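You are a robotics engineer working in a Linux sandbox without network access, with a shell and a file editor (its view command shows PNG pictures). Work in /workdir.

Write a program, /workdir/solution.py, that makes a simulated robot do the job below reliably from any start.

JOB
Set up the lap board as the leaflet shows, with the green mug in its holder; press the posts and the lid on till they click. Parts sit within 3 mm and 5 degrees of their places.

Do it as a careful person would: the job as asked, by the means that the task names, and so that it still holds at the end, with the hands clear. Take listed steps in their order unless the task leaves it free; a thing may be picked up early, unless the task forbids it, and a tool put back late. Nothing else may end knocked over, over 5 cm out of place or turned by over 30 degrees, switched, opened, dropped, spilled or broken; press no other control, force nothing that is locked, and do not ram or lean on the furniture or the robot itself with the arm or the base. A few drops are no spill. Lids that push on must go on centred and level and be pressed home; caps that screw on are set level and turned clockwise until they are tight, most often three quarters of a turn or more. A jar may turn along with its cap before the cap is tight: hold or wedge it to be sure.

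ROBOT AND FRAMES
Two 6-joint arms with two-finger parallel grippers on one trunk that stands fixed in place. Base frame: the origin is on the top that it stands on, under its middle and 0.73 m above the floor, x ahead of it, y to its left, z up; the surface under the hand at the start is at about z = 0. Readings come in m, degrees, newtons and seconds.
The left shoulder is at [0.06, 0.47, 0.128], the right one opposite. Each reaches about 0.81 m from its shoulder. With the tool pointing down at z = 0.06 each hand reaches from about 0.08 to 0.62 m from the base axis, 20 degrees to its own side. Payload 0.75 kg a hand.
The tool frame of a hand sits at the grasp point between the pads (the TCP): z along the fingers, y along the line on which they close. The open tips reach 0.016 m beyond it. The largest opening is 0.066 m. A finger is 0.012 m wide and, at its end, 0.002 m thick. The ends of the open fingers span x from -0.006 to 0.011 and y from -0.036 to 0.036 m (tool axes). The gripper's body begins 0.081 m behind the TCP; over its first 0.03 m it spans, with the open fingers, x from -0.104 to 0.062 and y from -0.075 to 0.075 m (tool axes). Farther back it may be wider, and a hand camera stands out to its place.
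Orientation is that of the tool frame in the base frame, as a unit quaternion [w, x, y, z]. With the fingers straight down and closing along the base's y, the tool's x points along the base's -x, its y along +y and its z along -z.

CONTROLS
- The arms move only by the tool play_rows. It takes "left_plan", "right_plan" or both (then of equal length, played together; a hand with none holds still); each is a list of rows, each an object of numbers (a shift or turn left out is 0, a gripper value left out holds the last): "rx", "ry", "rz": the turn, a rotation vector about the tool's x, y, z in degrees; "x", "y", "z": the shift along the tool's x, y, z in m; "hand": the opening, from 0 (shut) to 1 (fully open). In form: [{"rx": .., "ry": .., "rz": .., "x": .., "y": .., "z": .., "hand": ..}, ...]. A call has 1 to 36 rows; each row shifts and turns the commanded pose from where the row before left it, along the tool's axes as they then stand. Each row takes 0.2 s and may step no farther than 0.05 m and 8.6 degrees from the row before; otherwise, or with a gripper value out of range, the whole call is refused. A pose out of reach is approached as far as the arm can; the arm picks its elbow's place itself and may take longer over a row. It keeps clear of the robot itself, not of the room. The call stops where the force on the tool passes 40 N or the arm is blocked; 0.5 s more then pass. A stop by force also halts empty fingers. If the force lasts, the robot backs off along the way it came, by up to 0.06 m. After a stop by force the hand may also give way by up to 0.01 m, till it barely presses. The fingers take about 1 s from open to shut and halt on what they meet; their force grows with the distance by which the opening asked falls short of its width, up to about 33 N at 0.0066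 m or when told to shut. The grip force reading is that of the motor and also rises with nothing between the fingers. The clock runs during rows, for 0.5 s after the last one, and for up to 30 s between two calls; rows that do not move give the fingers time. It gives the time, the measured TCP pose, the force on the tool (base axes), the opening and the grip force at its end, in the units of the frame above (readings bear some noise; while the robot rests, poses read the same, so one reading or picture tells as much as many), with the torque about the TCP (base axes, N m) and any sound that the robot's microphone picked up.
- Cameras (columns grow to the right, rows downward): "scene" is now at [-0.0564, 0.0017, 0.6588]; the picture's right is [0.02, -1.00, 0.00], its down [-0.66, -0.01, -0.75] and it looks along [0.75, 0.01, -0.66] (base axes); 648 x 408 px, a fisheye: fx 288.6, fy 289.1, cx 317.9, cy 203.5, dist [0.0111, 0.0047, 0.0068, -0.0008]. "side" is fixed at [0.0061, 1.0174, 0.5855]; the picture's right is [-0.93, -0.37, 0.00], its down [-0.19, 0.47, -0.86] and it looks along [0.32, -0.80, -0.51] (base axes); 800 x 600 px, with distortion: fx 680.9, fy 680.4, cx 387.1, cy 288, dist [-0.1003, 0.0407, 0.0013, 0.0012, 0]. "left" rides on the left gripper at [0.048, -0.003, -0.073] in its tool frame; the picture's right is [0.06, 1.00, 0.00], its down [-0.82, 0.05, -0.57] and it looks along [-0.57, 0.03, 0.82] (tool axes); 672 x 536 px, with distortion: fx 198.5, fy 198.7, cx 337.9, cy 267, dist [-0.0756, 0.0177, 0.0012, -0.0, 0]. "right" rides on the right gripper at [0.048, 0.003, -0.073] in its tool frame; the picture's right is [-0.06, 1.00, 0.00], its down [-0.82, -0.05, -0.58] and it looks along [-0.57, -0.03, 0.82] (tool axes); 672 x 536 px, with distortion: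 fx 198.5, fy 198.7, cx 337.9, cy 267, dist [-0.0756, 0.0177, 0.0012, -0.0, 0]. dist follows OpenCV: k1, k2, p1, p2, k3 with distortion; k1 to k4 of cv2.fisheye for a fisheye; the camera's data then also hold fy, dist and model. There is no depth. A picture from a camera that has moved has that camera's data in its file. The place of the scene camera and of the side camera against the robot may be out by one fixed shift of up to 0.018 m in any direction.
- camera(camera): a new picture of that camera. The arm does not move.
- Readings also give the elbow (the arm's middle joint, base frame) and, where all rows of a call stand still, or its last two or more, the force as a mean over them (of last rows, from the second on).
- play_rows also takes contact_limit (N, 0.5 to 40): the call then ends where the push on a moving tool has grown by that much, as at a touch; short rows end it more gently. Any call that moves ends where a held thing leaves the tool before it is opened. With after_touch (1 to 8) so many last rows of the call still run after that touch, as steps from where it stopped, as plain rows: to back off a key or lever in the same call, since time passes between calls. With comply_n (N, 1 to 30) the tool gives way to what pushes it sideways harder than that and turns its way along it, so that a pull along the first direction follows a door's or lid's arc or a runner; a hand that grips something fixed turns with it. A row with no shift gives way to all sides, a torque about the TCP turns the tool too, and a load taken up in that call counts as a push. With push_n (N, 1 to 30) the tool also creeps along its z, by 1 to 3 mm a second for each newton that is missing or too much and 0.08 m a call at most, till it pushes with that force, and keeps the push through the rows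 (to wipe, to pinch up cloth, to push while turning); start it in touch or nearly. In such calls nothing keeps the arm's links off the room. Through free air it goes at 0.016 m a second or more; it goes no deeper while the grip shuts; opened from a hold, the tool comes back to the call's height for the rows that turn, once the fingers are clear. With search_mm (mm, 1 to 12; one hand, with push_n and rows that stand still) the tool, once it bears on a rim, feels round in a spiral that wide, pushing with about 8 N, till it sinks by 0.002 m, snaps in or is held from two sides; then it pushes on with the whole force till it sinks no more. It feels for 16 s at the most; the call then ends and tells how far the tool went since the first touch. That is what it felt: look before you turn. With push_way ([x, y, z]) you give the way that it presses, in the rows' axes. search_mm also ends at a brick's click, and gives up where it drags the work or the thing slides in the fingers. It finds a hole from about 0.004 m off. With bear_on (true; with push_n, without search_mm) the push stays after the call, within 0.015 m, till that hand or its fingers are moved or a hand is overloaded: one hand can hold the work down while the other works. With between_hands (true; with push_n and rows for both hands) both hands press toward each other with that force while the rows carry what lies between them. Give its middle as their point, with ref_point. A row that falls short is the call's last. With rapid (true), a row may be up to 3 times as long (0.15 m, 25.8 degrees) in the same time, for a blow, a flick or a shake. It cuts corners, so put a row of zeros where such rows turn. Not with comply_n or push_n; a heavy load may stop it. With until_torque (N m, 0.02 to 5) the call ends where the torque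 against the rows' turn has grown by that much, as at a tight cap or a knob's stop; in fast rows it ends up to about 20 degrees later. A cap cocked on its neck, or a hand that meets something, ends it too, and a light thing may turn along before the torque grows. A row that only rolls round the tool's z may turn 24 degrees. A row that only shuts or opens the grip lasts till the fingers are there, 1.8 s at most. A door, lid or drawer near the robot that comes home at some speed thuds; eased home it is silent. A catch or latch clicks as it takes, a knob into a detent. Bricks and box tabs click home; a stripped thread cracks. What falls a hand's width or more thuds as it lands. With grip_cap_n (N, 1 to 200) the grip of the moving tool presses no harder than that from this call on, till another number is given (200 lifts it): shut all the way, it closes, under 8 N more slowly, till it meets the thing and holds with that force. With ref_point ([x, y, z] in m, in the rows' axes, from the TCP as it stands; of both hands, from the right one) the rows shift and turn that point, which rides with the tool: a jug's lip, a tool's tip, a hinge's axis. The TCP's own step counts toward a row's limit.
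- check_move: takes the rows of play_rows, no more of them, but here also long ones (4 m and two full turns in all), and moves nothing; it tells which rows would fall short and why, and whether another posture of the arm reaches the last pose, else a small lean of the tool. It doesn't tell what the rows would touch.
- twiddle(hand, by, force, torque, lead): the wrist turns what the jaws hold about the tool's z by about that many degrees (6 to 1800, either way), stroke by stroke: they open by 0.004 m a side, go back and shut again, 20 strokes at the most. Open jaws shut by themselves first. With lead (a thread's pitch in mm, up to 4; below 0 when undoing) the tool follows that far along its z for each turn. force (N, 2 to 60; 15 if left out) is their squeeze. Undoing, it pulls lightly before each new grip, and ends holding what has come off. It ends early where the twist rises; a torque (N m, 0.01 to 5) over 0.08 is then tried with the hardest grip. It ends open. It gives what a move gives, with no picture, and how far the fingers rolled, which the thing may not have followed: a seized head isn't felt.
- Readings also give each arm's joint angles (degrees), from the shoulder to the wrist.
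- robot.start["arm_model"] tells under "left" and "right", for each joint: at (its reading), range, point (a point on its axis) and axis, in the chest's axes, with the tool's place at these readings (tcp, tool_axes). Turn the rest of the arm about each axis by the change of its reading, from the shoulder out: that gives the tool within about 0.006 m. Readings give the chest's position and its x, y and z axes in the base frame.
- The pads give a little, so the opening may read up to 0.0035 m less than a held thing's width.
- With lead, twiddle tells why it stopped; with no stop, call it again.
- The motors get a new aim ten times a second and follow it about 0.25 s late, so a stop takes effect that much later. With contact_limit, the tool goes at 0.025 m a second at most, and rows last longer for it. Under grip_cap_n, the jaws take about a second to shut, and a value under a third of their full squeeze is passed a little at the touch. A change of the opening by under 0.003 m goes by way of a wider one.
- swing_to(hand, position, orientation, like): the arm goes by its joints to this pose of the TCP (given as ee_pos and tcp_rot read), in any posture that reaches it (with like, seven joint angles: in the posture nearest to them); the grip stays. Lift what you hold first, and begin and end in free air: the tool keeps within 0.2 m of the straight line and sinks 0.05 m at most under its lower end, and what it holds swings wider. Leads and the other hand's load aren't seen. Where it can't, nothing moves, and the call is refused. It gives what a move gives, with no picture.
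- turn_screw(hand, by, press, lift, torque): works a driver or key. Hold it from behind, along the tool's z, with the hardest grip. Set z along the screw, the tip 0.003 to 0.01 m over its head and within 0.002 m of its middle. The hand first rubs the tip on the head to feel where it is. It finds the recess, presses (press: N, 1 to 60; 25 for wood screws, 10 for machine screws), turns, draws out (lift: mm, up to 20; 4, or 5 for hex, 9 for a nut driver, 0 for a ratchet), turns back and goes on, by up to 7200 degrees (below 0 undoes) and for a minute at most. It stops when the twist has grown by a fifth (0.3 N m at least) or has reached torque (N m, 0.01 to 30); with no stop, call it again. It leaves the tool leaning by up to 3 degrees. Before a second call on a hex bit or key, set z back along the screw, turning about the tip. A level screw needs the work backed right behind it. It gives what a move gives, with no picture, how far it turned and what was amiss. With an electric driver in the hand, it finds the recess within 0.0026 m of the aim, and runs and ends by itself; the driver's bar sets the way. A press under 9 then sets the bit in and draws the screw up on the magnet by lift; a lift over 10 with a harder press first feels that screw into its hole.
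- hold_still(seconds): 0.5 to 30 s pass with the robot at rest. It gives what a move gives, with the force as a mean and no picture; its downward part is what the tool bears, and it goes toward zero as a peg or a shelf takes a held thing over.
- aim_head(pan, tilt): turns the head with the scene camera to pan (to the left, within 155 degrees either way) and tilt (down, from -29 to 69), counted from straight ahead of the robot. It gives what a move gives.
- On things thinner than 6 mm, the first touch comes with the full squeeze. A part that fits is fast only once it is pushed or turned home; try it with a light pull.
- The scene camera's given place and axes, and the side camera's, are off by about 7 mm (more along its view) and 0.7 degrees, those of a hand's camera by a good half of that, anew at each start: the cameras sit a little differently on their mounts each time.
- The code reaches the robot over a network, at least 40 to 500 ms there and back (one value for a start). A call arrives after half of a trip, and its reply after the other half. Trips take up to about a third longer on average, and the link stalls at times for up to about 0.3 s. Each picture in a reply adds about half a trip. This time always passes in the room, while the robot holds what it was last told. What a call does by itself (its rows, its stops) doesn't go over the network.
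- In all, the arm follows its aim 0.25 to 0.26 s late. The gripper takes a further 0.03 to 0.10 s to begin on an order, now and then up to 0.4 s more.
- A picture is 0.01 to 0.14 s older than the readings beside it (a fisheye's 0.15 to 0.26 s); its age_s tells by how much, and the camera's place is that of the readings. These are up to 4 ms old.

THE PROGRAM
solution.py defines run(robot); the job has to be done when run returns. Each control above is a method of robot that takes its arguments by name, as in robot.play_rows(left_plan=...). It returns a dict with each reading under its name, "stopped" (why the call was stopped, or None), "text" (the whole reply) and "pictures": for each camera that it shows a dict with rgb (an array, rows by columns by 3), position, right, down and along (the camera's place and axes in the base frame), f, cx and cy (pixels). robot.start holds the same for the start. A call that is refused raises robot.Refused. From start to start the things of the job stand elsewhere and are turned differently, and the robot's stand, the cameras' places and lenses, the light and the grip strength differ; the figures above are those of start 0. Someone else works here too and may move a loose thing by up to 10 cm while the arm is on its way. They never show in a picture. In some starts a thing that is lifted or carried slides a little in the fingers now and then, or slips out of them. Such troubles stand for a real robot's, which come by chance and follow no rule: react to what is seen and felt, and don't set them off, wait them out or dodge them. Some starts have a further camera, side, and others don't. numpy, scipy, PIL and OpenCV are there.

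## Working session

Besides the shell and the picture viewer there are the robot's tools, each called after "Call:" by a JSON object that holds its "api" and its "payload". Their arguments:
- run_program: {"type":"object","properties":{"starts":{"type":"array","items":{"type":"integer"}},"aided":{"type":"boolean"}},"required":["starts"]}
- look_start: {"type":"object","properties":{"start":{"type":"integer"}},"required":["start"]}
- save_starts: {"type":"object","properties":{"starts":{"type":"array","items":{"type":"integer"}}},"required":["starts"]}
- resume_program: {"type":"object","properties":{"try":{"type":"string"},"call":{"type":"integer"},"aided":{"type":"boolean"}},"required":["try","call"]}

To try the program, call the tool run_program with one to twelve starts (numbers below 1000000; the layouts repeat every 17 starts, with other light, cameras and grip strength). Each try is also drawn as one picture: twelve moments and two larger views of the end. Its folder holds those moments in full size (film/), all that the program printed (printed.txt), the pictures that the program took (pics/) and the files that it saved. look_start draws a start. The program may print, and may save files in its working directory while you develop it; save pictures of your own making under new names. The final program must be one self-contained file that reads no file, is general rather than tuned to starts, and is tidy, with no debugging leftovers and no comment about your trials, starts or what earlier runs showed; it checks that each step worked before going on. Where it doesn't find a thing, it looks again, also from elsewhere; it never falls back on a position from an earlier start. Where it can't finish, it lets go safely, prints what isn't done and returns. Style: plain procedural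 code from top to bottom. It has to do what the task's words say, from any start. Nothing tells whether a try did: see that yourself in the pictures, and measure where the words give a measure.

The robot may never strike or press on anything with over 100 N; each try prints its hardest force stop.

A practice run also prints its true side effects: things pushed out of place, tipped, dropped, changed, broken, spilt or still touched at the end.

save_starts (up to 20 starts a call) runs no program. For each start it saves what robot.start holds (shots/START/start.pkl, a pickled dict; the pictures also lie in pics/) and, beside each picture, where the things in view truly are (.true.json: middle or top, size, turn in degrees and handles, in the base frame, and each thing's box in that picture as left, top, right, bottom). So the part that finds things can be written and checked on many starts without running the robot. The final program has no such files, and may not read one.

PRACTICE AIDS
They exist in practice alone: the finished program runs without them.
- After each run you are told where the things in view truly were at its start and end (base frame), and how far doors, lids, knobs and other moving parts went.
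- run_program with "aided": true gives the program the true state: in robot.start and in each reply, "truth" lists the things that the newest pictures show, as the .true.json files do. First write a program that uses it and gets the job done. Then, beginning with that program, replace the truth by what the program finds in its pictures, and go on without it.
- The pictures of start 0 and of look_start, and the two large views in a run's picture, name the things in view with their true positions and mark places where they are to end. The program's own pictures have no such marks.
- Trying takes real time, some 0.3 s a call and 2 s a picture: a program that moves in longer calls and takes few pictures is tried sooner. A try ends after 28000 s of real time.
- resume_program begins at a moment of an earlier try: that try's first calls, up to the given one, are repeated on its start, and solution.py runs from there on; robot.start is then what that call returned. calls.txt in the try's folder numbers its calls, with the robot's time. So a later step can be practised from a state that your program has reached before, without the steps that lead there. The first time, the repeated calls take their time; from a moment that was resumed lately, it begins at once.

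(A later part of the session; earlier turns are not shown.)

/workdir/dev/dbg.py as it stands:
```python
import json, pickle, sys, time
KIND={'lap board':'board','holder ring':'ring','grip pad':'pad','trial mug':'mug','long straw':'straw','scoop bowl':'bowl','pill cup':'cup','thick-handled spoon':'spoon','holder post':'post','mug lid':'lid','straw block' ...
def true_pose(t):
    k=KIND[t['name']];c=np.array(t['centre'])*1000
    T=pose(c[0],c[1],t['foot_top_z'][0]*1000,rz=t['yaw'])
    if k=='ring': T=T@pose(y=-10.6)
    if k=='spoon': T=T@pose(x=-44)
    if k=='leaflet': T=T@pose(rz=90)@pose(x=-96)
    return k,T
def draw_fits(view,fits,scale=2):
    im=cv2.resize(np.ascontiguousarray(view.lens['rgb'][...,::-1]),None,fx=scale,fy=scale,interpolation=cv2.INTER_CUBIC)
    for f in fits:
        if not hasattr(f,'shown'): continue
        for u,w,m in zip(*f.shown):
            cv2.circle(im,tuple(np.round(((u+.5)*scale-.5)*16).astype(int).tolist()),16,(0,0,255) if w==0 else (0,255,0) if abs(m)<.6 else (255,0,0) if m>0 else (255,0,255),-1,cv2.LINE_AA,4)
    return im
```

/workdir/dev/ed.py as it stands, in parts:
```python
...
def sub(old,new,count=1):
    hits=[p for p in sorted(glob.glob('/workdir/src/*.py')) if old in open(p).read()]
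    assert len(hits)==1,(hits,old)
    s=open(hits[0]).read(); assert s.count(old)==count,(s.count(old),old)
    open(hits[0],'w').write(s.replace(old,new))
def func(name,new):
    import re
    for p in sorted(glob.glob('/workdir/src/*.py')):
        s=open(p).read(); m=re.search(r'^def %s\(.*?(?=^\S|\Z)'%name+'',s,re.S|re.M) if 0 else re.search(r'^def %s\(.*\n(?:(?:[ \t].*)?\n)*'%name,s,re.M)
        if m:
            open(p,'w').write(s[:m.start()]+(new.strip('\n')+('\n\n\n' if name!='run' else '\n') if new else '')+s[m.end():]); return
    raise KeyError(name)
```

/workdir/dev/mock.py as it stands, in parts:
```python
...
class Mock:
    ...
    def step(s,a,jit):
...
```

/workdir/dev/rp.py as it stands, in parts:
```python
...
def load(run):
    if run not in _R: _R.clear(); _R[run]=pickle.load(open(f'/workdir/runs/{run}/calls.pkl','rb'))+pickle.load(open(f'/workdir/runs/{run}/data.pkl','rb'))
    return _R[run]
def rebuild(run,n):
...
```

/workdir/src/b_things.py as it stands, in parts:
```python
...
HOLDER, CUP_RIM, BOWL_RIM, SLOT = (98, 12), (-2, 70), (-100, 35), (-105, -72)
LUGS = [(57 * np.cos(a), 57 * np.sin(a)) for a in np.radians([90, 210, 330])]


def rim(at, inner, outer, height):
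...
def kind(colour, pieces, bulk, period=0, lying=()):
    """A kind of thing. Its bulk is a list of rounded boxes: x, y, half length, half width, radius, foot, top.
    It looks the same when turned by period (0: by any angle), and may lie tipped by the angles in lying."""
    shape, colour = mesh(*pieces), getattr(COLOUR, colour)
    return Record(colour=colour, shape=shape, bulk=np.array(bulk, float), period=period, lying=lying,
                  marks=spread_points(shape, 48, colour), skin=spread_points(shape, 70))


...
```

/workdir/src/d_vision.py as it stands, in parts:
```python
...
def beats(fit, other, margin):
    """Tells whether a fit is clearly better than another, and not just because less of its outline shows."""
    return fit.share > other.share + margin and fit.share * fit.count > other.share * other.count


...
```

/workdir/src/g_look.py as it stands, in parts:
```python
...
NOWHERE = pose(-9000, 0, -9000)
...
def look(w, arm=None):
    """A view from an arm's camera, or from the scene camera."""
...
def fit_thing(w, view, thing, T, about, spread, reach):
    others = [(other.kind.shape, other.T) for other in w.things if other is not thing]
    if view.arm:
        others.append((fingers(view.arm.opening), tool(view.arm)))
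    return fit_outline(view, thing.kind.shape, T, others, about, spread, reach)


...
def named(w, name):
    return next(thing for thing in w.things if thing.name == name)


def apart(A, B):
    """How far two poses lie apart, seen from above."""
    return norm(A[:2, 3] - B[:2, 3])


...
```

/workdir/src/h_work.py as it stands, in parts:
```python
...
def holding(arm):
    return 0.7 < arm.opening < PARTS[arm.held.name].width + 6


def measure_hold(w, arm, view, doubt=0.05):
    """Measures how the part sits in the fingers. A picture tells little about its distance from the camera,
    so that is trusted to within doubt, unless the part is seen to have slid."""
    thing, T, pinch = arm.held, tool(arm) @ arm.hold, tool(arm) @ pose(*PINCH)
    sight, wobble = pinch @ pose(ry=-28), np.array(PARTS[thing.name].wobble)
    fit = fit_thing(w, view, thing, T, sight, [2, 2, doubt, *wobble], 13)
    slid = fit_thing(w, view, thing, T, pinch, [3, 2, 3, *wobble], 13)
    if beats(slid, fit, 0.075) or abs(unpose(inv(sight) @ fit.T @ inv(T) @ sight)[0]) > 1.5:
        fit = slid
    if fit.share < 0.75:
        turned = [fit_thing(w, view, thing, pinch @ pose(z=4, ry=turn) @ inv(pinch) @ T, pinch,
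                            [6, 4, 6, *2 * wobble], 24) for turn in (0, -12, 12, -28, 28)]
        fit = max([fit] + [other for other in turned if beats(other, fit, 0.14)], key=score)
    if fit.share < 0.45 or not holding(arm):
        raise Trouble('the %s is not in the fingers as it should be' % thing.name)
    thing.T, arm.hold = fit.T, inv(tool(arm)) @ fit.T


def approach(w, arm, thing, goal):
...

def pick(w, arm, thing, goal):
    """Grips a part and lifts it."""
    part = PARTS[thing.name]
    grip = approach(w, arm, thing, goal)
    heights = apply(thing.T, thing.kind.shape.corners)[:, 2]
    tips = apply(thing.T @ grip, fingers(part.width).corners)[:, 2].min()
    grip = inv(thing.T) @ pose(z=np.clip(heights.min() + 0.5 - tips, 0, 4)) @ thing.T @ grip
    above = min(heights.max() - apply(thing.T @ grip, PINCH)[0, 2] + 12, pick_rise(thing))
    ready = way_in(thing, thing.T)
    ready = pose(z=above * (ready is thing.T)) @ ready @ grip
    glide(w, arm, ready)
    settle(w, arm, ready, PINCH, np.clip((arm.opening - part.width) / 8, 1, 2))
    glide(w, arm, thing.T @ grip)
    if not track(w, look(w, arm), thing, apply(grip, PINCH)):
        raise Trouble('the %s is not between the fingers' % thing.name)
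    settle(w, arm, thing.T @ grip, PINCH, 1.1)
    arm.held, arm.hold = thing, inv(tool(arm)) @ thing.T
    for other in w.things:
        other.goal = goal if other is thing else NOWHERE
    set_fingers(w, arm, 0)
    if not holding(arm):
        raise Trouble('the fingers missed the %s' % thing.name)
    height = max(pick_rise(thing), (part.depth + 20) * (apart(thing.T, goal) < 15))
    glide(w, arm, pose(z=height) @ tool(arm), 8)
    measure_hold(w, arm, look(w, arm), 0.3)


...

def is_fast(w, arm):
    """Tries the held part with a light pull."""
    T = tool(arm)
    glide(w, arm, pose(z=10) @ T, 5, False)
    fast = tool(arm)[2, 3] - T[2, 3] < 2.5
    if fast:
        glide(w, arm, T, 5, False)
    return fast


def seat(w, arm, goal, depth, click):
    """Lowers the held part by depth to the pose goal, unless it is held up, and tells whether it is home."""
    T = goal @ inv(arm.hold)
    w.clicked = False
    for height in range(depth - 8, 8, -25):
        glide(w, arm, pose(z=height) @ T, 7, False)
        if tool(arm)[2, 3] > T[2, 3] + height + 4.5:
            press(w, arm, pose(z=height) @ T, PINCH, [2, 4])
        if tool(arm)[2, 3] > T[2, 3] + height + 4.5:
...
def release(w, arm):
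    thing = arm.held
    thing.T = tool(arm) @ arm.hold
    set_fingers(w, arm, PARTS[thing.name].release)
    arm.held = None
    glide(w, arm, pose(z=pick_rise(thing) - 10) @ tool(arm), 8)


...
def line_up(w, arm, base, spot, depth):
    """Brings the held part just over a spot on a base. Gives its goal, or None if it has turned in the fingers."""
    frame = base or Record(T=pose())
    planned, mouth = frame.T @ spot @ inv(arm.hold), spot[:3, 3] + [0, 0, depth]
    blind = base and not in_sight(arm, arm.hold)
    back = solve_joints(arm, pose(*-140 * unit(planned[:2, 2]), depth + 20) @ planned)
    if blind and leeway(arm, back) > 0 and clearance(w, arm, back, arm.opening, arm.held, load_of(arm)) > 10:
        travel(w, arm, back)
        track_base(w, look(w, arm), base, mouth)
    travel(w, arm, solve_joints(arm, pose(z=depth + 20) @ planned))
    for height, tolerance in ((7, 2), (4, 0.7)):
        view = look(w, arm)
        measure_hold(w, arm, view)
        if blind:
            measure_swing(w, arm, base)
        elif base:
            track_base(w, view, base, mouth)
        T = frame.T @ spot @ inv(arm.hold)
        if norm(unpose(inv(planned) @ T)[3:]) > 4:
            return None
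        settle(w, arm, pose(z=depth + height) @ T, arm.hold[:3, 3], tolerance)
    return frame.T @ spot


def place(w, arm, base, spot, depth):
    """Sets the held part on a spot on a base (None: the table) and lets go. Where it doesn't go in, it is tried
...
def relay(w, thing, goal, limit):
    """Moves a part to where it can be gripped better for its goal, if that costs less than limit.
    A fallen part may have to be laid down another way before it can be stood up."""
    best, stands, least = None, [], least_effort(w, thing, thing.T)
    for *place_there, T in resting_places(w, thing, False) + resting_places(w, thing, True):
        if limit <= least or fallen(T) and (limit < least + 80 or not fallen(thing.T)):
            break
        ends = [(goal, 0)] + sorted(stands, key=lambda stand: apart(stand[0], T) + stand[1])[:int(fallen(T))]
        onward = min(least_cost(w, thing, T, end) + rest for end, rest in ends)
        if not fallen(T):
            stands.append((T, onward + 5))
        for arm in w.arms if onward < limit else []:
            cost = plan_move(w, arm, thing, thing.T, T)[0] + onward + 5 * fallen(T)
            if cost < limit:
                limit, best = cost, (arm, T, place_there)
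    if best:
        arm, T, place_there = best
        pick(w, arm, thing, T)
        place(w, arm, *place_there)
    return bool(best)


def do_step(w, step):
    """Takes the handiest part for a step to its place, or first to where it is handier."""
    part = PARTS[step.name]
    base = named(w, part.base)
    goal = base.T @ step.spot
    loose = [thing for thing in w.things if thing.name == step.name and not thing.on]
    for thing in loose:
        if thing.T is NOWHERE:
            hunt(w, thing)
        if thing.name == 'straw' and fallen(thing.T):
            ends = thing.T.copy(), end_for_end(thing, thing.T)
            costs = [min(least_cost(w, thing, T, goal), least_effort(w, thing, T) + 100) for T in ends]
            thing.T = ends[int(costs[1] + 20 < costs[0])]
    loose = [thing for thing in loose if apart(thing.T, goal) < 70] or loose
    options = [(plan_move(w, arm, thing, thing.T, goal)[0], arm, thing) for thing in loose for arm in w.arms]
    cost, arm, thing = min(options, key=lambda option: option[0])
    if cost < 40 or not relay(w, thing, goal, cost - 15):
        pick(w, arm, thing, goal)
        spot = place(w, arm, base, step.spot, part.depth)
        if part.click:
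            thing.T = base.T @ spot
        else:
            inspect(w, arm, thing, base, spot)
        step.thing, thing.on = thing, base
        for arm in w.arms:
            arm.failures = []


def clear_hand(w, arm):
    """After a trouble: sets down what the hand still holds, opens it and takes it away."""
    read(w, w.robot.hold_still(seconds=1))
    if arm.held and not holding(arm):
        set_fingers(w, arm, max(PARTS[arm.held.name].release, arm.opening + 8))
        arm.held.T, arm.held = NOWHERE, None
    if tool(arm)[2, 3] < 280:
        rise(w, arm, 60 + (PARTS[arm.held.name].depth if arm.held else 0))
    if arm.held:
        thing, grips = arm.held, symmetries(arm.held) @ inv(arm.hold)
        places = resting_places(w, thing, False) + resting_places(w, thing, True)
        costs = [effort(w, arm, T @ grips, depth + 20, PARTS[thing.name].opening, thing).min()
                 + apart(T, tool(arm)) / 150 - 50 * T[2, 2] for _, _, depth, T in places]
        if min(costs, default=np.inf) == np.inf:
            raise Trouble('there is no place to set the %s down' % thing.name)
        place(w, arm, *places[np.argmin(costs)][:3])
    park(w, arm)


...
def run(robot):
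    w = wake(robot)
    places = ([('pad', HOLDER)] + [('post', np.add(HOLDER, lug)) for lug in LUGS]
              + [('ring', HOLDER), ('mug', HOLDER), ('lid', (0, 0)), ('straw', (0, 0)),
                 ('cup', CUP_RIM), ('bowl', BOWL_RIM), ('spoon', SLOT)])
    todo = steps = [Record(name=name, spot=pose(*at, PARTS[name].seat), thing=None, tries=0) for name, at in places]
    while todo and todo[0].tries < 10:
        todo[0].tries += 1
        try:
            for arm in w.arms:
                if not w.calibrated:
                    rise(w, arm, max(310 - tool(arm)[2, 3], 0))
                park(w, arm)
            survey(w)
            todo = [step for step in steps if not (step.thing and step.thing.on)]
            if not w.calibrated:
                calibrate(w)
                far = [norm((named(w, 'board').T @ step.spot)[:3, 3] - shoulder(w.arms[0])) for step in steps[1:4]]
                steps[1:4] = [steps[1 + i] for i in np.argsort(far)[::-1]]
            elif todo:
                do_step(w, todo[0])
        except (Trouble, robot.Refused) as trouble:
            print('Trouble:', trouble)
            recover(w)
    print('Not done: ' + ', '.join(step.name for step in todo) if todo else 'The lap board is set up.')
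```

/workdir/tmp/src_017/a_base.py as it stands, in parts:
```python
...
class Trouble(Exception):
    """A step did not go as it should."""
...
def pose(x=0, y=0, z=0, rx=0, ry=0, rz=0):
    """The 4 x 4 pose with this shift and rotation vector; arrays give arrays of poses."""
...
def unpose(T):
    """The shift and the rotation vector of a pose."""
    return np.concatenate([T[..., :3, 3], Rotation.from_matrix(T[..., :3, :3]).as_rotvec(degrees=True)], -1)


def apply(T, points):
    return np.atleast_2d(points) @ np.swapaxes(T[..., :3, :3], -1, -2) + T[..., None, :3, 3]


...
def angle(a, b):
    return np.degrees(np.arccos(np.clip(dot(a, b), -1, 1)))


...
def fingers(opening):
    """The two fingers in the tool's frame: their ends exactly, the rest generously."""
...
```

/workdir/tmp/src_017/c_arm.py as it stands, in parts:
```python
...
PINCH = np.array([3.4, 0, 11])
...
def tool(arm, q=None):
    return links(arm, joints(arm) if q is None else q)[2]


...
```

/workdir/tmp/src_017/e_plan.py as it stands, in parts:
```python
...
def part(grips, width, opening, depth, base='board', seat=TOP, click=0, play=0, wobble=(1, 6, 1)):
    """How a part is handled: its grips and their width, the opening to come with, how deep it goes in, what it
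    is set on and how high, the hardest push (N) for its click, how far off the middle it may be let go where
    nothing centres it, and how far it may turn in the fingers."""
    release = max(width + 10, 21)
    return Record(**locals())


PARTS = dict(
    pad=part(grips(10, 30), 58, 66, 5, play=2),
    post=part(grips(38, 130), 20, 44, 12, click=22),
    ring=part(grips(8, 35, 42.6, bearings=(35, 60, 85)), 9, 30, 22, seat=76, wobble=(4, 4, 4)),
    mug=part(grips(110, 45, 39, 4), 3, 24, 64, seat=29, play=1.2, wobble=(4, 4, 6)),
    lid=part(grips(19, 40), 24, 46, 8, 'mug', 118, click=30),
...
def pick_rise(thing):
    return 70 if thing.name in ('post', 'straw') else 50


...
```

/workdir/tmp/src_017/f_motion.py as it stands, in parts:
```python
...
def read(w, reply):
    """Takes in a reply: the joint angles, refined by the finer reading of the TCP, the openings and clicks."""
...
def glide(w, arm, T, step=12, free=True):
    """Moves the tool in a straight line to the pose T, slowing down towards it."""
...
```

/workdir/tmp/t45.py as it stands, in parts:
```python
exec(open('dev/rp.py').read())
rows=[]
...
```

View /workdir/tmp/a.png

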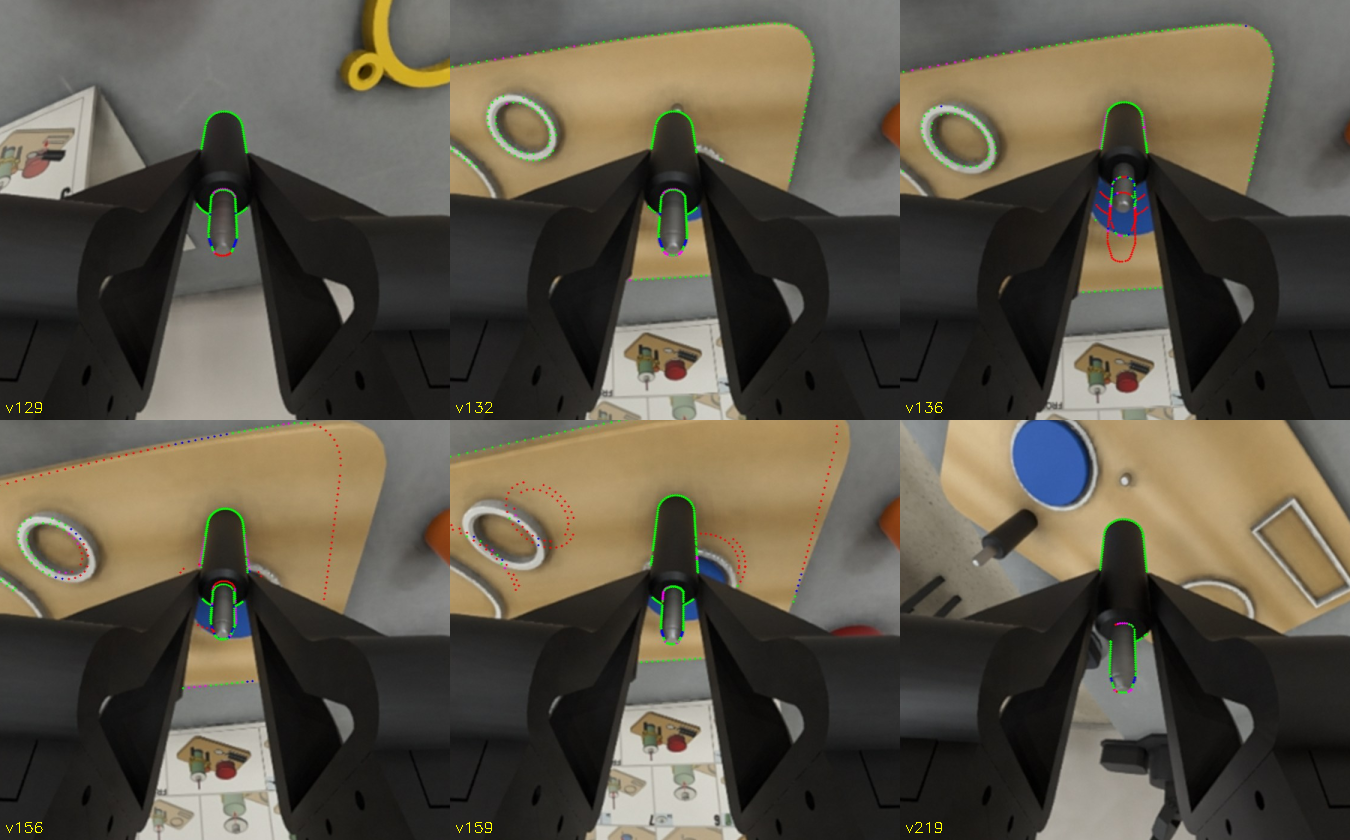

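```bash
cd /workdir && export OMP_NUM_THREADS=1 OPENBLAS_NUM_THREADS=1 && python - <<'E'
import pickle,glob,re
start,calls=pickle.load(open('runs/018_start123/calls.pkl','rb'))
for i,c in enumerate(calls):
    if isinstance(c[2],dict) and 'heard' in c[2]['text']: print(i+1,c[0],[l for l in c[2]['text'].split('\n') if 'heard' in l])
print(calls[132][2].keys())
for i in range(128,153):
    t=[(t['centre'],t['foot_top_z'],t['tilt']) for t in calls[i][2].get('truth') or [] if t['name']=='holder post' and abs(t['centre'][0]-.134)<.02]
    print(i+1,calls[i][0],calls[i][2].get('t'),t)
print(calls[132][2]['text'])
E
grep -B12 -A3 IS_FAST runs/011_start15/log.txt runs/016_start103/log.txt -h | grep -v fit | cut -c1-150
```

```text
108 play_rows ['heard: snap']
217 play_rows ['heard: pop']
275 play_rows ['heard: snap']
297 play_rows ['heard: pop']
307 play_rows ['heard: snap']
342 play_rows ['heard: snap']
474 play_rows ['heard: snap']
dict_keys(['stopped', 'text', 't', 'left_ee_pos', 'left_tcp_rot', 'left_ft_force', 'left_torque', 'left_opening', 'left_grip_force', 'left_joint angles', 'left_elbow', 'right_ee_pos', 'right_tcp_rot', 'right_ft_force', 'right_torque', 'right_opening', 'right_grip_force', 'right_joint angles', 'right_elbow', "left joints allow a turn about the tool's z of", 'chest position', 'chest axes', 'head pan, tilt', 'truth', 'pictures'])
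129 camera None []
130 play_rows 222.9 [([0.135, 0.072, 0.089], [0.049, 0.129], 1)]
131 hold_still 224.1 [([0.135, 0.072, 0.088], [0.049, 0.128], 1)]
132 camera None [([0.135, 0.072, 0.088], [0.049, 0.128], 1)]
133 play_rows 225.9 [([0.134, 0.074, 0.059], [0.019, 0.099], 1)]
134 play_rows 226.9 [([0.133, 0.074, 0.059], [0.019, 0.098], 1)]
135 hold_still 228.2 [([0.133, 0.074, 0.058], [0.019, 0.098], 1)]
136 camera None [([0.133, 0.074, 0.058], [0.018, 0.098], 1)]
137 play_rows 229.9 [([0.134, 0.075, 0.058], [0.018, 0.097], 0)]
138 play_rows 231.0 [([0.135, 0.076, 0.058], [0.019, 0.098], 0)]
139 play_rows 232.2 [([0.135, 0.076, 0.059], [0.019, 0.098], 0)]
140 play_rows 233.3 [([0.134, 0.076, 0.061], [0.021, 0.101], 1)]
141 play_rows 234.4 [([0.132, 0.074, 0.064], [0.024, 0.104], 2)]
142 play_rows 235.5 [([0.132, 0.074, 0.064], [0.024, 0.104], 2)]
143 play_rows 236.6 [([0.132, 0.074, 0.064], [0.024, 0.104], 2)]
144 play_rows 238.3 [([0.132, 0.075, 0.058], [0.018, 0.097], 0)]
145 play_rows 239.4 [([0.132, 0.075, 0.058], [0.018, 0.097], 0)]
146 play_rows 240.5 [([0.132, 0.075, 0.058], [0.018, 0.097], 0)]
147 play_rows 241.6 [([0.132, 0.075, 0.058], [0.018, 0.097], 0)]
148 play_rows 242.7 [([0.132, 0.075, 0.058], [0.018, 0.097], 0)]
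149 play_rows 243.8 [([0.132, 0.075, 0.058], [0.018, 0.097], 0)]
150 play_rows 245.1 [([0.132, 0.075, 0.058], [0.018, 0.097], 0)]
151 play_rows 246.0 [([0.132, 0.075, 0.058], [0.018, 0.097], 0)]
152 play_rows 247.6 [([0.133, 0.077, 0.066], [0.026, 0.106], 2)]
153 play_rows 249.0 [([0.134, 0.076, 0.078], [0.037, 0.118], 5)]
t: 225.9
left_ee_pos: [0.1405, 0.0651, 0.0848]
left_tcp_rot: [0.08, 0.18, 0.98, 0.004]
left_ft_force: [0.2, 0.5, 1.5]
left_torque: [0.08, 0.01, 0.08]
left_opening: 0.0186
left_grip_force: 32.2
left_joint angles: [83.0, 13.9, 0.0, 100.2, -9.9, 63.9, 66.4]
left_elbow: [0.0768, 0.3425, 0.402]
right_ee_pos: [0.258, -0.4674, 0.3744]
right_tcp_rot: [0.104, -0.04, 0.994, 0.001]
right_ft_force: [0.5, 0.1, -0.4]
right_torque: [-0.02, -0.03, -0.01]
right_opening: 0.0657
right_grip_force: 0.1
right_joint angles: [0.2, -30.5, 0.0, 89.8, 0.6, 108.9, -4.3]
right_elbow: [-0.041, -0.4723, 0.4172]
left joints allow a turn about the tool's z of: [240.0, -100.0]
chest position: [0.0, 0.0, 0.1281]
chest axes: [[1.0, 0.0, 0.0], [0.0, 1.0, 0.0], [0.0, 0.0, 1.0]]
head pan, tilt: [0.1, 57.9]
[176 257]     move l 2 at [331.9 -63.9  71.5] miss [-0.5 -0.5 -0.1] [ 0.01  0.01  0.07 -0.27 -0.12  0.34] F [-2.   0.5 -0.3] open 18.8
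[177 258]     move l 2 at [332.3 -63.6  71.3] miss [ 0.1 -0.1  0.1] [-0.01 -0.01 -0.    0.03 -0.04  0.05] F [-0.6  1.  -0.3] open 18.8
[177 258]    settle 5 miss [ 0.1 -0.3 -1. ] [ 0.3  0.1 -0.2] bias [-0.05 -0.03  0.05  0.06  0.07  0.14]
[177 258] SEAT left
[178 259]     move l 4 at [332.5 -66.   68.1] miss [ 0.3 -2.9 11.7] [ 0.07 -0.54 -0.99 -0.55  0.69 -0.21] F [ 0.3  0.1 11.3] open 18.8
[179 260]     press 3 2 miss [ 0.5 -3.8 11.7] [-1.3 -0.3  0.3] F [-0.8  0.4  9.3] open 18.8 clicked False
[180 261]     press 10 2 miss [ 0.4 -3.8 11.7] [-1.4 -0.4  0.2] F [ 1.  -1.  16.9] open 18.8 clicked False
[181 262]     press 14 2 miss [ 0.3 -3.9 11.7] [-1.2 -0.4  0. ] F [-1.3  1.  19.7] open 18.8 clicked False
[182 263]     press 18 2 miss [ 0.1 -3.8 11.7] [-1.2 -0.4  0. ] F [-0.1  0.  24.1] open 18.8 clicked False
[183 264]     press 22 2 miss [-0.2 -4.1 11.6] [-1.3 -0.4  0. ] F [-0.7 -0.6 26.9] open 18.8 clicked False
[184 265]     press 3 3 miss [0.2 0.3 0.2] [ 0.1 -0.   0. ] F [-0.6  0.7  3.2] open 18.8 clicked False
[185 266]     press 0 1 miss [ 0.1 -0.   0. ] [-0. -0.  0.] F [-1.5  2.5  0.7] open 18.8 clicked False
[185 266] IS_FAST left
[186 268]     move l 4 at [332.4 -65.8  73.9] miss [ 0.5  0.3 -4.2] [ 0.02  0.36  0.08  0.08 -0.18 -0.12] F [ 0.3 -0.2 -2.9] open 18.8
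[187 269]     move l 3 at [331.4 -63.7  84.9] miss [-0.7 -0.6 -3.4] [-0.06  0.23  0.24 -0.12 -0.34 -0.02] F [-0.5  0.6 -1.2] open 18.8
[188 270]     move l 1 at [331.7 -64.1  89. ] miss [-0.5 -1.   0.7] [-0.07  0.19 -0.46 -0.02  0.28 -0.02] F [ 0.1  0.  -1.3] open 18.8
--
[183 300]     move l 2 at [278.8 -57.5  73.8] miss [-0.2  1.9 -1.8] [-0.01 -0.2   0.73  0.15 -0.24 -0.09] F [ 0.5 -2.3  0.3] open 18.3
[184 301]     move l 2 at [278.9 -58.9  75.5] miss [0.1 0.2 0.3] [-0.01 -0.07  0.07  0.05 -0.01 -0.03] F [-1.4  3.9 -0.1] open 18.3
[184 301]    settle 3 miss [0.1 0.4 0.2] [-0.1 -0.1 -0. ] bias [-0.11  0.06  0.03  0.13  0.06 -0.28]
[184 301] SEAT left
[185 302]     move l 4 at [282.6 -59.7  64.1] miss [ 3.7 -0.4  4.7] [ 0.24 -0.32 -0.2   0.35 -0.09  0.03] F [ 2.7 -1.5  2.4] open 18.3
[186 303]     press 3 2 miss [4.4 1.1 2.8] [-0.3 -0.2  0.3] F [ 2.5 -1.4  1.4] open 18.3 clicked False
[187 304]     press 10 2 miss [4.2 3.3 0.1] [0.1 0.1 0.5] F [ 2.  -0.5  9. ] open 18.3 clicked False
[188 306]     press 14 2 miss [4.4 3.3 0.1] [0.1 0.1 0.4] F [ 0.5  1.3 13.8] open 18.3 clicked False
[189 307]     press 18 2 miss [4.5 3.3 0.1] [0.2 0.1 0.6] F [ 0.9  3.  17.5] open 18.3 clicked False
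[190 308]     press 22 2 miss [4.6 3.4 0.1] [0.2 0.1 0.6] F [ 0.8  3.9 20.8] open 18.3 clicked False
[191 309]     press 3 3 miss [-0.3 -0.5  0.1] [-0.1  0.  -0.2] F [0.3 0.5 4.2] open 18.3 clicked False
[192 310]     press 0 1 miss [-0.3  0.8  0.2] [0.2 0.  0.1] F [ 0.8 -1.2 -0.3] open 18.3 clicked False
[192 310] IS_FAST left
[193 312]     move l 3 at [282.  -55.9  66.7] miss [-1.  -0.1 -3. ] [-0.01  0.35 -0.14 -0.26  0.1   0.33] F [-0.7 -0.6 -2. ] open 18.3
[194 314]     move l 5 at [279.2 -58.5  89. ] miss [ 0.3  0.8 -2.4] [ 0.1   0.45 -0.45 -0.16  0.55  0.26] F [ 0.9 -0.7 -1.4] open 18.3
[195 315]     move l 1 at [279.2 -59.5  90.2] miss [ 0.3 -0.2 -1.2] [ 0.09  0.08  0.05 -0.17 -0.16  0.26] F [ 1.3 -6.6 -0.4] open 18.3
--
[205 327]     move l 2 at [282.3 -59.8  80.9] miss [0.5 0.7 1. ] [ 0.04 -0.19  0.17  0.06  0.01 -0.38] F [ 0.   4.5 -0.9] open 18.3
[206 328]     move l 2 at [282.2 -60.1  81. ] miss [0.3 0.3 0.4] [-0.01 -0.02  0.01  0.13  0.09 -0.33] F [-0.7 -0.6  0. ] open 18.3
[206 328]    settle 2 miss [0.3 0.2 1.5] [-0.3  0.1  0.1] bias [ 0.04 -0.12  0.27 -0.07 -0.03 -0.31]
[206 328] SEAT left
[207 329]     move l 4 at [282.2 -60.7  64.2] miss [ 0.4 -0.1  0.7] [ 0.05  0.08 -0.31 -0.12  0.24  0.  ] F [ 0.6 -1.1  1.2] open 18.3
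[208 330]     press 3 2 miss [-0.7  0.1 -1.1] [0.1 0.4 0. ] F [ 1.  -2.3 -0.2] open 18.3 clicked False
[209 332]     press 10 2 miss [-2.6  1.4 -5.9] [0.4 0.8 0.1] F [ 0.2 -2.   7.5] open 18.3 clicked False
[210 333]     press 14 2 miss [-2.5  1.6 -6. ] [0.4 0.7 0.1] F [-0.6  0.1 10.6] open 18.3 clicked False
[211 334]     press 18 2 miss [-14.3   2.7 -13.1] [ 1.1  1.6 -0.4] F [-4.1  0.1 11.3] open 18.8 clicked False
[212 335]     press 22 2 miss [-12.1   6.5 -22.4] [1.9 2.2 0.2] F [ 0.2  1.4 11.6] open 18.3 clicked False
[213 336]     press 3 3 miss [-0.3  0.6 -0.1] [0.2 0.1 0.1] F [0.5 4.1 1.6] open 18.3 clicked False
[214 337]     press 0 1 miss [-0.1 -0.3  2.3] [-0.   0.   0.3] F [-0.3  3.7  0.5] open 18.3 clicked False
[214 337] IS_FAST left
[215 339]     move l 4 at [270.9 -55.4  51.1] miss [-0.4 -0.  -1.9] [-0.03  0.28 -0.2  -0.09  0.14  0.21] F [-0.2 -0.3 -2.1] open 18.3
[216 341]     move l 7 at [279.9 -60.9  92.9] miss [-1.9 -0.3 -2.6] [-0.17  0.44 -0.4  -0.21  0.44  0.41] F [-0.4 -1.1 -1.5] open 18.3
[217 342]     move l 1 at [283.3 -57.4  93.6] miss [-1.3  0.3 -2. ] [-0.12 -0.13  0.6   0.08 -0.4  -0.2 ] F [ 1.3 -5.6 -1.3] open 18.3
```

```bash
cd /workdir && for s in 128 130; do awk '/PICK/{n=$5} /SEAT/{f=1} /RELEASE/{f=0} f&&(n=="post"||n=="lid"){print n,$0}' runs/018_start$s/log.txt | cut -c1-150; done
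```

```text
post [120 190] SEAT right
post [121 191]     move r 4 at [432.6 -15.6  60.1] miss [-0.3 -0.3  2.3] [ 0.01 -0.6   0.71 -0.03 -0.55  0.  ] F [1.3 0.9 3.9] open 18.5
post [122 192]     press 3 2 miss [-0.2 -0.2  2.5] [ 0.2 -0.2  0. ] F [-0.1 -0.5  0.5] open 18.5 clicked False
post [123 194] TEXT play_rows None heard: snap
post [123 194]     press 10 2 miss [ 0.1 -0.3  1.1] [ 0.  -0.1 -0. ] F [-1.4 -1.6  8.6] open 18.5 clicked True
post [124 195]     press 3 3 miss [-0.  -0.1  0.1] [-0.1  0.1 -0. ] F [-0.2 -0.2  1.6] open 18.5 clicked True
post [125 196]     press 0 1 miss [0. 0. 0.] [ 0. -0.  0.] F [0.8 1.4 1.5] open 18.5 clicked True
post [158 245] SEAT left
post [159 247]     move l 4 at [349.3 -67.5  61. ] miss [ 0.6 -0.4  5.4] [ 0.08 -0.18 -0.66 -0.12  0.64  0.01] F [-1.6  0.7  0.3] open 18.9
post [160 248]     press 3 2 miss [0.1 0.1 1.9] [-0.1  0.   0. ] F [-1.6  2.4 -1.3] open 18.9 clicked False
post [161 249] TEXT play_rows None heard: snap
post [161 249]     press 10 2 miss [-0.1 -0.5  0.7] [-0.2 -0.  -0.1] F [ 2.5 -4.5  4.4] open 18.9 clicked True
post [162 250]     press 3 3 miss [-1.   0.6  0.2] [ 0.2  0.2 -0. ] F [-0.2 -1.5  1.4] open 18.9 clicked True
post [163 251]     press 0 1 miss [-0.1  0.2  0. ] [ 0.  0. -0.] F [-2.   0.2 -5.2] open 18.9 clicked True
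post [189 291] SEAT left
post [190 292]     move l 4 at [344.4  32.5  56.8] miss [ 0.  -0.1  2.1] [-0.01 -0.3   0.11  0.03 -0.06 -0.15] F [-1.2  0.   3.9] open 18.9
post [191 293] TEXT play_rows None heard: snap
post [191 293]     press 3 2 miss [ 0.2 -0.7  1.2] [-0.3 -0.1  0.2] F [ 1.3 -1.2  2.5] open 18.9 clicked True
post [192 294]     press 3 3 miss [0. 0. 0.] [ 0.  0. -0.] F [ 2.2 -1.5  6. ] open 18.9 clicked True
post [193 295]     press 0 1 miss [0. 0. 0.] [ 0.  0. -0.] F [ 1.2 -0.8 -1.2] open 18.9 clicked True
lid [309 449] SEAT right
lid [310 450]     move r 3 at [374.5 -16.3 169.1] miss [-0.3  0.3  4.1] [ 0.01 -0.29 -0.24  0.08  0.11 -0.03] F [3.1 5.3 2.6] open 23.9
lid [311 451]     press 3 2 miss [-0.5  0.8  3.7] [ 0.5 -0.2  0.1] F [1.8 2.7 4.5] open 23.9 clicked False
lid [312 452]     press 10 2 miss [-0.9  0.3  2.9] [ 0.3 -0.1  0.1] F [ 0.2  0.1 10.8] open 23.9 clicked False
lid [313 453]     press 14 2 miss [-1.1 -0.1  2.8] [ 0.3 -0.1  0.1] F [ 0.2 -1.3 11.7] open 23.9 clicked False
lid [314 454] TEXT play_rows None heard: snap
lid [314 454]     press 18 2 miss [-1.6  0.1  1.9] [0.2 0.1 0.1] F [ 0.8  1.8 16.1] open 23.9 clicked True
lid [315 456]     press 3 3 miss [-0.   0.   0.6] [ 0.3 -0.2  0. ] F [2.2 4.  5.2] open 23.9 clicked True
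lid [316 456]     press 0 1 miss [-0.1 -0.   0.3] [ 0.1 -0.1  0. ] F [2.1 4.7 1.6] open 23.9 clicked True
post [112 176] SEAT left
post [113 177] TEXT play_rows None heard: snap
post [113 177]     move l 4 at [394.5 -39.8  57.2] miss [-0.2  0.2  1. ] [-0.01 -0.07 -0.07  0.02  0.17 -0.05] F [-0.5 -1.   5.2] open 18.7
post [114 178]     press 3 2 miss [-0.2  0.2  1. ] [0. 0. 0.] F [ 0.7 -2.1  5.7] open 18.7 clicked True
post [115 180]     press 3 3 miss [ 0.   0.1 -0. ] [-0. -0. -0.] F [-0.8  0.   1.1] open 18.7 clicked True
post [116 180]     press 0 1 miss [-0.1 -0.1  0. ] [0.1 0.1 0. ] F [ 0.9 -0.6  0.8] open 18.7 clicked True
post [150 227] SEAT left
post [151 228]     move l 4 at [307.6 -87.6  58.6] miss [ 0.1 -0.3  2.7] [ 0.03 -0.39  0.27 -0.11 -0.26 -0.12] F [ 0.9 -0.8  1. ] open 18.6
post [152 229]     press 3 2 miss [ 0.1 -0.6  3.7] [-0.4 -0.   0.1] F [-0.4  0.2 -0.4] open 18.6 clicked False
post [153 230] TEXT play_rows None heard: snap
post [153 230]     press 10 2 miss [ 0.3 -0.2  0.9] [-0.2 -0.1  0.2] F [ 1.5 -3.7  9.1] open 18.6 clicked True
post [154 232]     press 3 3 miss [-0.9  0.3 -0. ] [ 0.1  0.  -0.2] F [-1.6  2.  -4.1] open 18.6 clicked True
post [155 232]     press 0 1 miss [-0.1  0.   0. ] [-0.  0. -0.] F [-0.1 -1.1 -1.9] open 18.6 clicked True
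post [183 272] SEAT left
post [184 273]     move l 4 at [311.1  11.1  60.6] miss [ 0.4 -0.5  2.7] [ 0.    0.05 -0.62  0.02  0.62  0.01] F [0.5 0.5 4.2] open 18.8
post [185 274] TEXT play_rows None heard: snap
post [185 274]     press 3 2 miss [-0.4  0.4  1.8] [0.2 0.2 0. ] F [ 0.  -1.5  4.6] open 18.8 clicked True
post [186 276]     press 3 3 miss [-0.1  0.1 -0. ] [ 0.  0. -0.] F [-0.2 -1.   2.4] open 18.8 clicked True
post [187 276]     press 0 1 miss [0. 0. 0.] [ 0.  0. -0.] F [-1.8  1.  -2.8] open 18.8 clicked True
lid [301 422] SEAT right
lid [302 423]     move r 3 at [336.1 -37.8 168. ] miss [-0.5  0.8  3.7] [ 0.05 -0.12 -0.52  0.12  0.31 -0.2 ] F [3.6 5.5 2.9] open 24.7
lid [303 424]     press 3 2 miss [-0.5  1.2  3.6] [ 0.5 -0.2  0.2] F [0.5 0.7 3.3] open 24.7 clicked False
lid [304 426]     press 10 2 miss [-0.1  0.9  3.4] [ 0.5 -0.3  0.2] F [ 0.8  2.3 12.5] open 24.7 clicked False
lid [305 426] TEXT play_rows None heard: snap
lid [305 426]     press 14 2 miss [-0.5  0.6  2. ] [ 0.4 -0.2  0.2] F [ 1.4  3.1 14.8] open 24.7 clicked True
lid [306 428]     press 3 3 miss [0.2 0.4 0.1] [ 0.2 -0.1  0. ] F [3.5 4.2 6.2] open 24.7 clicked True
lid [307 428]     press 0 1 miss [-0.5 -0.9  1.8] [-0.2  0.1 -0. ] F [-2.3 -2.6 -3. ] open 24.7 clicked True
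```

```bash
cd /workdir && export OMP_NUM_THREADS=1 OPENBLAS_NUM_THREADS=1 && cat > tmp/t46.py <<'E'
exec(open('dev/rp.py').read())
import os
def came(w,arm,view,lift):
    base=named(w,PARTS[arm.held.name].base); arm.held.T=tool(arm)@arm.hold
    foot=pose(*arm.held.T[:3,3])@pose(z=-lift)
    fits=[fit_thing(w,view,base,pose(z=z)@base.T,foot,[3,3,4,3,3,2],18) for z in (0,lift)]
    return [((f.T@inv(base.T)@foot-foot)[2,3].round(1),round(f.score,2),int(f.count)) for f in fits]
for run in sorted(os.listdir('runs')):
    if not any(run.startswith(p) for p in sys.argv[1:]) or not os.path.exists(f'runs/{run}/data.pkl'): continue
    start,calls,moves,views=load(run); done=set()
    for v in views:
        a=next((a for a in v['arms'] if a['name']==v['arm']),None)
        if not a or a['held'] not in('post','lid'): continue
        z=(tool(Record(**a))@a['hold'])[2,3]-dict(post=18,lid=147)[a['held']]
        if not any(f[0]=='board' for f in v.get('fits',[])): continue
        if (a['held'] in done or not 0<z<24) and not(run=='018_start123' and v['n'] in(156,159)): continue
        done.add(a['held'])
        w,arm,view,_=rebuild(run,v['n']); print(run,v['n'],a['held'],round(z),str(came(w,arm,view,12)).replace('np.float64',''))
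E
python tmp/t46.py 018 017 | sort -k3,3 -s
```

```text
017_start103 284 lid 15 [((0.0), 0, 0), ((12.0), 0, 0)]
017_start112 275 lid 14 [((0.0), 0, 0), ((12.0), 0, 0)]
017_start113 296 lid 14 [((0.0), 0, 0), ((12.0), 0, 0)]
017_start114 338 lid 15 [((-1.1), (0.78), 33), ((11.5), (0.57), 39)]
017_start115 285 lid 14 [((0.0), 0, 0), ((12.0), 0, 0)]
017_start116 286 lid 15 [((0.0), 0, 0), ((12.0), 0, 0)]
017_start117 307 lid 15 [((0.0), 0, 0), ((12.0), 0, 0)]
017_start118 281 lid 16 [((0.0), 0, 0), ((12.0), 0, 0)]
017_start119 281 lid 17 [((-0.7), (0.36), 36), ((12.0), 0, 0)]
017_start120 279 lid 15 [((0.0), 0, 0), ((12.0), 0, 0)]
017_start121 303 lid 16 [((-0.8), (0.68), 36), ((10.1), (0.47), 43)]
017_start122 286 lid 14 [((0.0), 0, 0), ((12.0), 0, 0)]
018_start119 288 lid 14 [((0.0), 0, 0), ((12.0), 0, 0)]
018_start123 465 lid 13 [((0.1), (0.7), 53), ((11.8), (0.71), 50)]
018_start124 309 lid 14 [((1.4), (0.84), 71), ((11.4), (0.76), 67)]
018_start125 317 lid 14 [((0.0), 0, 0), ((12.0), 0, 0)]
018_start126 329 lid 15 [((0.0), 0, 0), ((12.0), 0, 0)]
018_start127 331 lid 15 [((0.0), 0, 0), ((12.0), 0, 0)]
018_start128 304 lid 15 [((0.0), (0.68), 23), ((12.0), 0, 0)]
018_start129 282 lid 16 [((0.0), 0, 0), ((12.0), 0, 0)]
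018_start130 298 lid 14 [((0.0), 0, 0), ((12.0), 0, 0)]
018_start131 315 lid 16 [((-0.3), (0.78), 42), ((11.3), (0.64), 42)]
018_start132 291 lid 16 [((0.0), 0, 0), ((12.0), 0, 0)]
018_start133 340 lid 15 [((0.0), 0, 0), ((12.0), 0, 0)]
017_start103 111 post 18 [((0.0), (0.92), 145), ((0.0), (0.92), 145)]
017_start112 104 post 20 [((-0.2), (0.97), 240), ((-0.2), (0.97), 240)]
017_start113 107 post 17 [((-0.6), (0.96), 189), ((-0.5), (0.96), 189)]
017_start114 119 post 18 [((-0.0), (0.95), 152), ((0.1), (0.95), 152)]
017_start115 104 post 20 [((-0.2), (0.95), 161), ((-0.0), (0.95), 159)]
017_start116 105 post 19 [((-0.1), (0.89), 125), ((-0.1), (0.89), 125)]
017_start117 103 post 18 [((-0.3), (0.95), 164), ((-0.1), (0.95), 163)]
017_start118 103 post 18 [((-0.0), (0.88), 150), ((0.2), (0.89), 151)]
017_start119 106 post 17 [((0.1), (0.97), 247), ((0.1), (0.97), 247)]
017_start120 107 post 19 [((-0.4), (0.94), 126), ((-0.3), (0.93), 127)]
017_start121 107 post 20 [((0.1), (0.96), 238), ((0.1), (0.96), 238)]
017_start122 107 post 19 [((-0.1), (0.88), 181), ((-0.1), (0.88), 181)]
018_start119 106 post 20 [((0.4), (0.97), 246), ((0.5), (0.97), 246)]
018_start123 105 post 20 [((0.1), (0.94), 270), ((0.1), (0.93), 270)]
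018_start123 156 post 31 [((21.4), (0.91), 216), ((21.4), (0.91), 215)]
018_start123 159 post 33 [((5.3), (0.35), 262), ((30.9), (0.93), 247)]
018_start124 111 post 19 [((0.0), (0.96), 273), ((0.0), (0.96), 273)]
018_start125 109 post 18 [((0.1), (0.97), 235), ((0.1), (0.97), 235)]
018_start126 111 post 18 [((-0.3), (0.95), 160), ((-0.1), (0.95), 162)]
018_start127 119 post 19 [((0.2), (0.84), 144), ((0.4), (0.85), 144)]
018_start128 113 post 20 [((0.0), (0.96), 191), ((0.0), (0.96), 191)]
018_start129 105 post 20 [((-0.0), (0.97), 246), ((0.0), (0.97), 246)]
018_start130 111 post 20 [((-0.1), (0.96), 200), ((-0.0), (0.96), 200)]
018_start131 129 post 20 [((0.2), (0.95), 152), ((0.2), (0.95), 152)]
018_start132 108 post 20 [((-0.2), (0.95), 159), ((0.1), (0.95), 158)]
018_start133 126 post 19 [((0.2), (0.91), 130), ((0.2), (0.91), 130)]
```

```bash
cd /workdir && export OMP_NUM_THREADS=1 OPENBLAS_NUM_THREADS=1 && cp -r src tmp/src_018 && cat > tmp/e.py <<'E'
import sys; sys.path.insert(0,'dev')
from ed import *
func('is_fast','')
sub('''def pick(w, arm, thing, goal):
    """Grips a part and lifts it."""
''','''def is_fast(w, arm):
    """Tells whether the hand holds a post that has caught on a stud, so that the board follows a light pull."""
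    board, foot = named(w, 'board'), pose(*(tool(arm) @ arm.hold)[:3, 3])
    if arm.held.name != 'post' or min(apart(board.T @ pose(*stud), foot) for stud in STUDS) > 8:
        return False
    glide(w, arm, pose(z=12) @ tool(arm), 5, False)
    arm.held.T = tool(arm) @ arm.hold
    fit = fit_thing(w, look(w, arm), board, pose(z=6) @ board.T, foot, [3, 3, 10, 3, 3, 2], 24)
    came_along = (fit.T @ inv(board.T) @ foot - foot)[2, 3]
    fast = came_along > (arm.held.T - foot)[2, 3] - 4
    if fast:
        glide(w, arm, pose(z=-came_along) @ tool(arm), 5, False)
    return fast


def pick(w, arm, thing, goal):
    """Grips a part and lifts it. A post that turns out to be home already is let go again."""
''')
sub('''    height = max(pick_rise(thing), (part.depth + 20) * (apart(thing.T, goal) < 15))
    glide(w, arm, pose(z=height) @ tool(arm), 8)
    measure_hold(w, arm, look(w, arm), 0.3)
''','''    if is_fast(w, arm):
        release(w, arm)
    else:
        height = max(pick_rise(thing), (part.depth + 20) * (apart(thing.T, goal) < 15))
        glide(w, arm, pose(z=height) @ tool(arm), 8)
        measure_hold(w, arm, look(w, arm), 0.3)
''')
sub('''        pick(w, arm, thing, T)
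        place(w, arm, *place_there)
''','''        pick(w, arm, thing, T)
        if arm.held:
            place(w, arm, *place_there)
''')
sub("        spot = place(w, arm, base, step.spot, part.depth)\n","        spot = place(w, arm, base, step.spot, part.depth) if arm.held else step.spot\n")
sub('''        arm.held.T, arm.held = NOWHERE, None
    if tool(arm)[2, 3] < 280:''','''        arm.held.T, arm.held = NOWHERE, None
    if arm.held and is_fast(w, arm):
        release(w, arm)
    if tool(arm)[2, 3] < 280:''')
sub('''        T = frame.T @ spot @ inv(arm.hold)
        if norm(''','''        if norm((arm.held.T - frame.T @ spot)[:3, 3]) < min(depth - 4, 4):
            return arm.held.T
        T = frame.T @ spot @ inv(arm.hold)
        if norm(''')
sub('''    """Brings the held part just over a spot on a base. Gives its goal, or None if it has turned in the fingers."""''',
'''    """Brings the held part just over a spot on a base, unless it slides in by itself.
    Gives its goal, or None if it has turned in the fingers."""''')
sub("LUGS = [(57 * np.cos(a), 57 * np.sin(a)) for a in np.radians([90, 210, 330])]\n","LUGS = [(57 * np.cos(a), 57 * np.sin(a)) for a in np.radians([90, 210, 330])]\nSTUDS = np.add(HOLDER, LUGS)\n")
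sub("[('post', np.add(HOLDER, lug)) for lug in LUGS]","[('post', stud) for stud in STUDS]")
func('measure_hold','''
def measure_hold(w, arm, view, doubt=0.05):
    """Measures how the part sits in the fingers. A picture tells little about its distance from the camera,
    so that is trusted to within doubt, unless the part is seen to have slid."""
    thing, T, pinch = arm.held, tool(arm) @ arm.hold, tool(arm) @ pose(*PINCH)
    sight, wobble = pinch @ pose(ry=-28), np.array(PARTS[thing.name].wobble)
    fit = kept = fit_thing(w, view, thing, T, sight, [2, 2, doubt, *wobble], 13)
    slid = fit_thing(w, view, thing, T, pinch, [3, 2, 3, *wobble], 13)
    if beats(slid, kept, 0.075) or abs(unpose(inv(sight) @ kept.T @ inv(T) @ sight)[0]) > 1.5:
        fit = slid
    if min(fit.share, kept.share) < 0.75:
        guesses = [*pinch @ pose(z=4, ry=[0, -12, 12, -28, 28]) @ inv(pinch) @ T, *pose(z=[-12, -20]) @ T]
        others = [fit_thing(w, view, thing, guess, pinch, [6, 4, 6, *2 * wobble], 24) for guess in guesses]
        fit = max([fit] + [other for other in others if beats(other, kept, 0.14)], key=score)
    if fit.share < 0.45 or not holding(arm):
        raise Trouble('the %s is not in the fingers as it should be' % thing.name)
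    thing.T, arm.hold = fit.T, inv(tool(arm)) @ fit.T
''')
E
python tmp/e.py && cat > tmp/t47.py <<'E'
# replay measure_hold on all logged held views where a fit was weak; compare with truth
exec(open('dev/rp.py').read())
import os
old={}; exec(open('tmp/src_018/h_work.py').read(),globals(),old)
def err(th,v):
    m=th.kind.shape.corners; m=apply(th.T,(m.min(0)+m.max(0))/2)[0]
    ts=[t for t in v['truth'] if KIND.get(t['name'])==th.name]
    if not ts: return 'no truth'
    t=min(ts,key=lambda t:norm(np.array(t['centre'])*1000-m))
    return '%s tilt %.0f/%d'%((m-np.array(t['centre'])*1000).round(1),angle(th.T[:3,2],[0,0,1]),t['tilt'])
for run in sorted(os.listdir('runs')):
    if not any(run.startswith(p) for p in sys.argv[1:]) or not os.path.exists(f'runs/{run}/data.pkl'): continue
    start,calls,moves,views=load(run)
    for v in views:
        a=next((a for a in v['arms'] if a['name']==v['arm']),None)
        if not a or not a['held'] or not v.get('fits') or min(f[6] for f in v['fits'][:2])>0.77: continue
        r=[]
        for f in(old['measure_hold'],measure_hold):
            w,arm,view,_=rebuild(run,v['n'])
            try: f(w,arm,view,v['fits'][0][3][2]); r.append(err(arm.held,v))
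            except Trouble as e: r.append('TROUBLE')
        if r[0]!=r[1]: print(run,v['n'],a['held'],[round(float(f[6]),2) for f in v['fits'][:2]],' -> '.join(r))
E
time python tmp/t47.py 018 017 016 014 013 012 011
```

```text
011_start29 235 ring [0.6, 0.58] [-17.1 -10.2  -1.4] tilt 0/2 -> [-17.1  -4.    1. ] tilt 2/2
013_start40 235 ring [0.77, 0.99] [ 8.7  2.7 -0.2] tilt 15/15 -> [ 8.7  2.7 -0.3] tilt 15/15
017_start117 262 mug [0.5, 0.92] [-1.   0.6  1.3] tilt 2/1 -> [-0.9  0.6  1.2] tilt 2/1
018_start123 136 post [0.44, 0.79] [-0.3 -4.  10.1] tilt 3/1 -> [ 0.3 -4.1  1.1] tilt 0/1
018_start133 279 mug [0.67, 0.74] [ 4.6 -1.6  1.3] tilt 2/2 -> [ 4.5 -1.5  1.3] tilt 2/2
real	4m13.096s
user	4m8.241s
sys	0m1.723s
```

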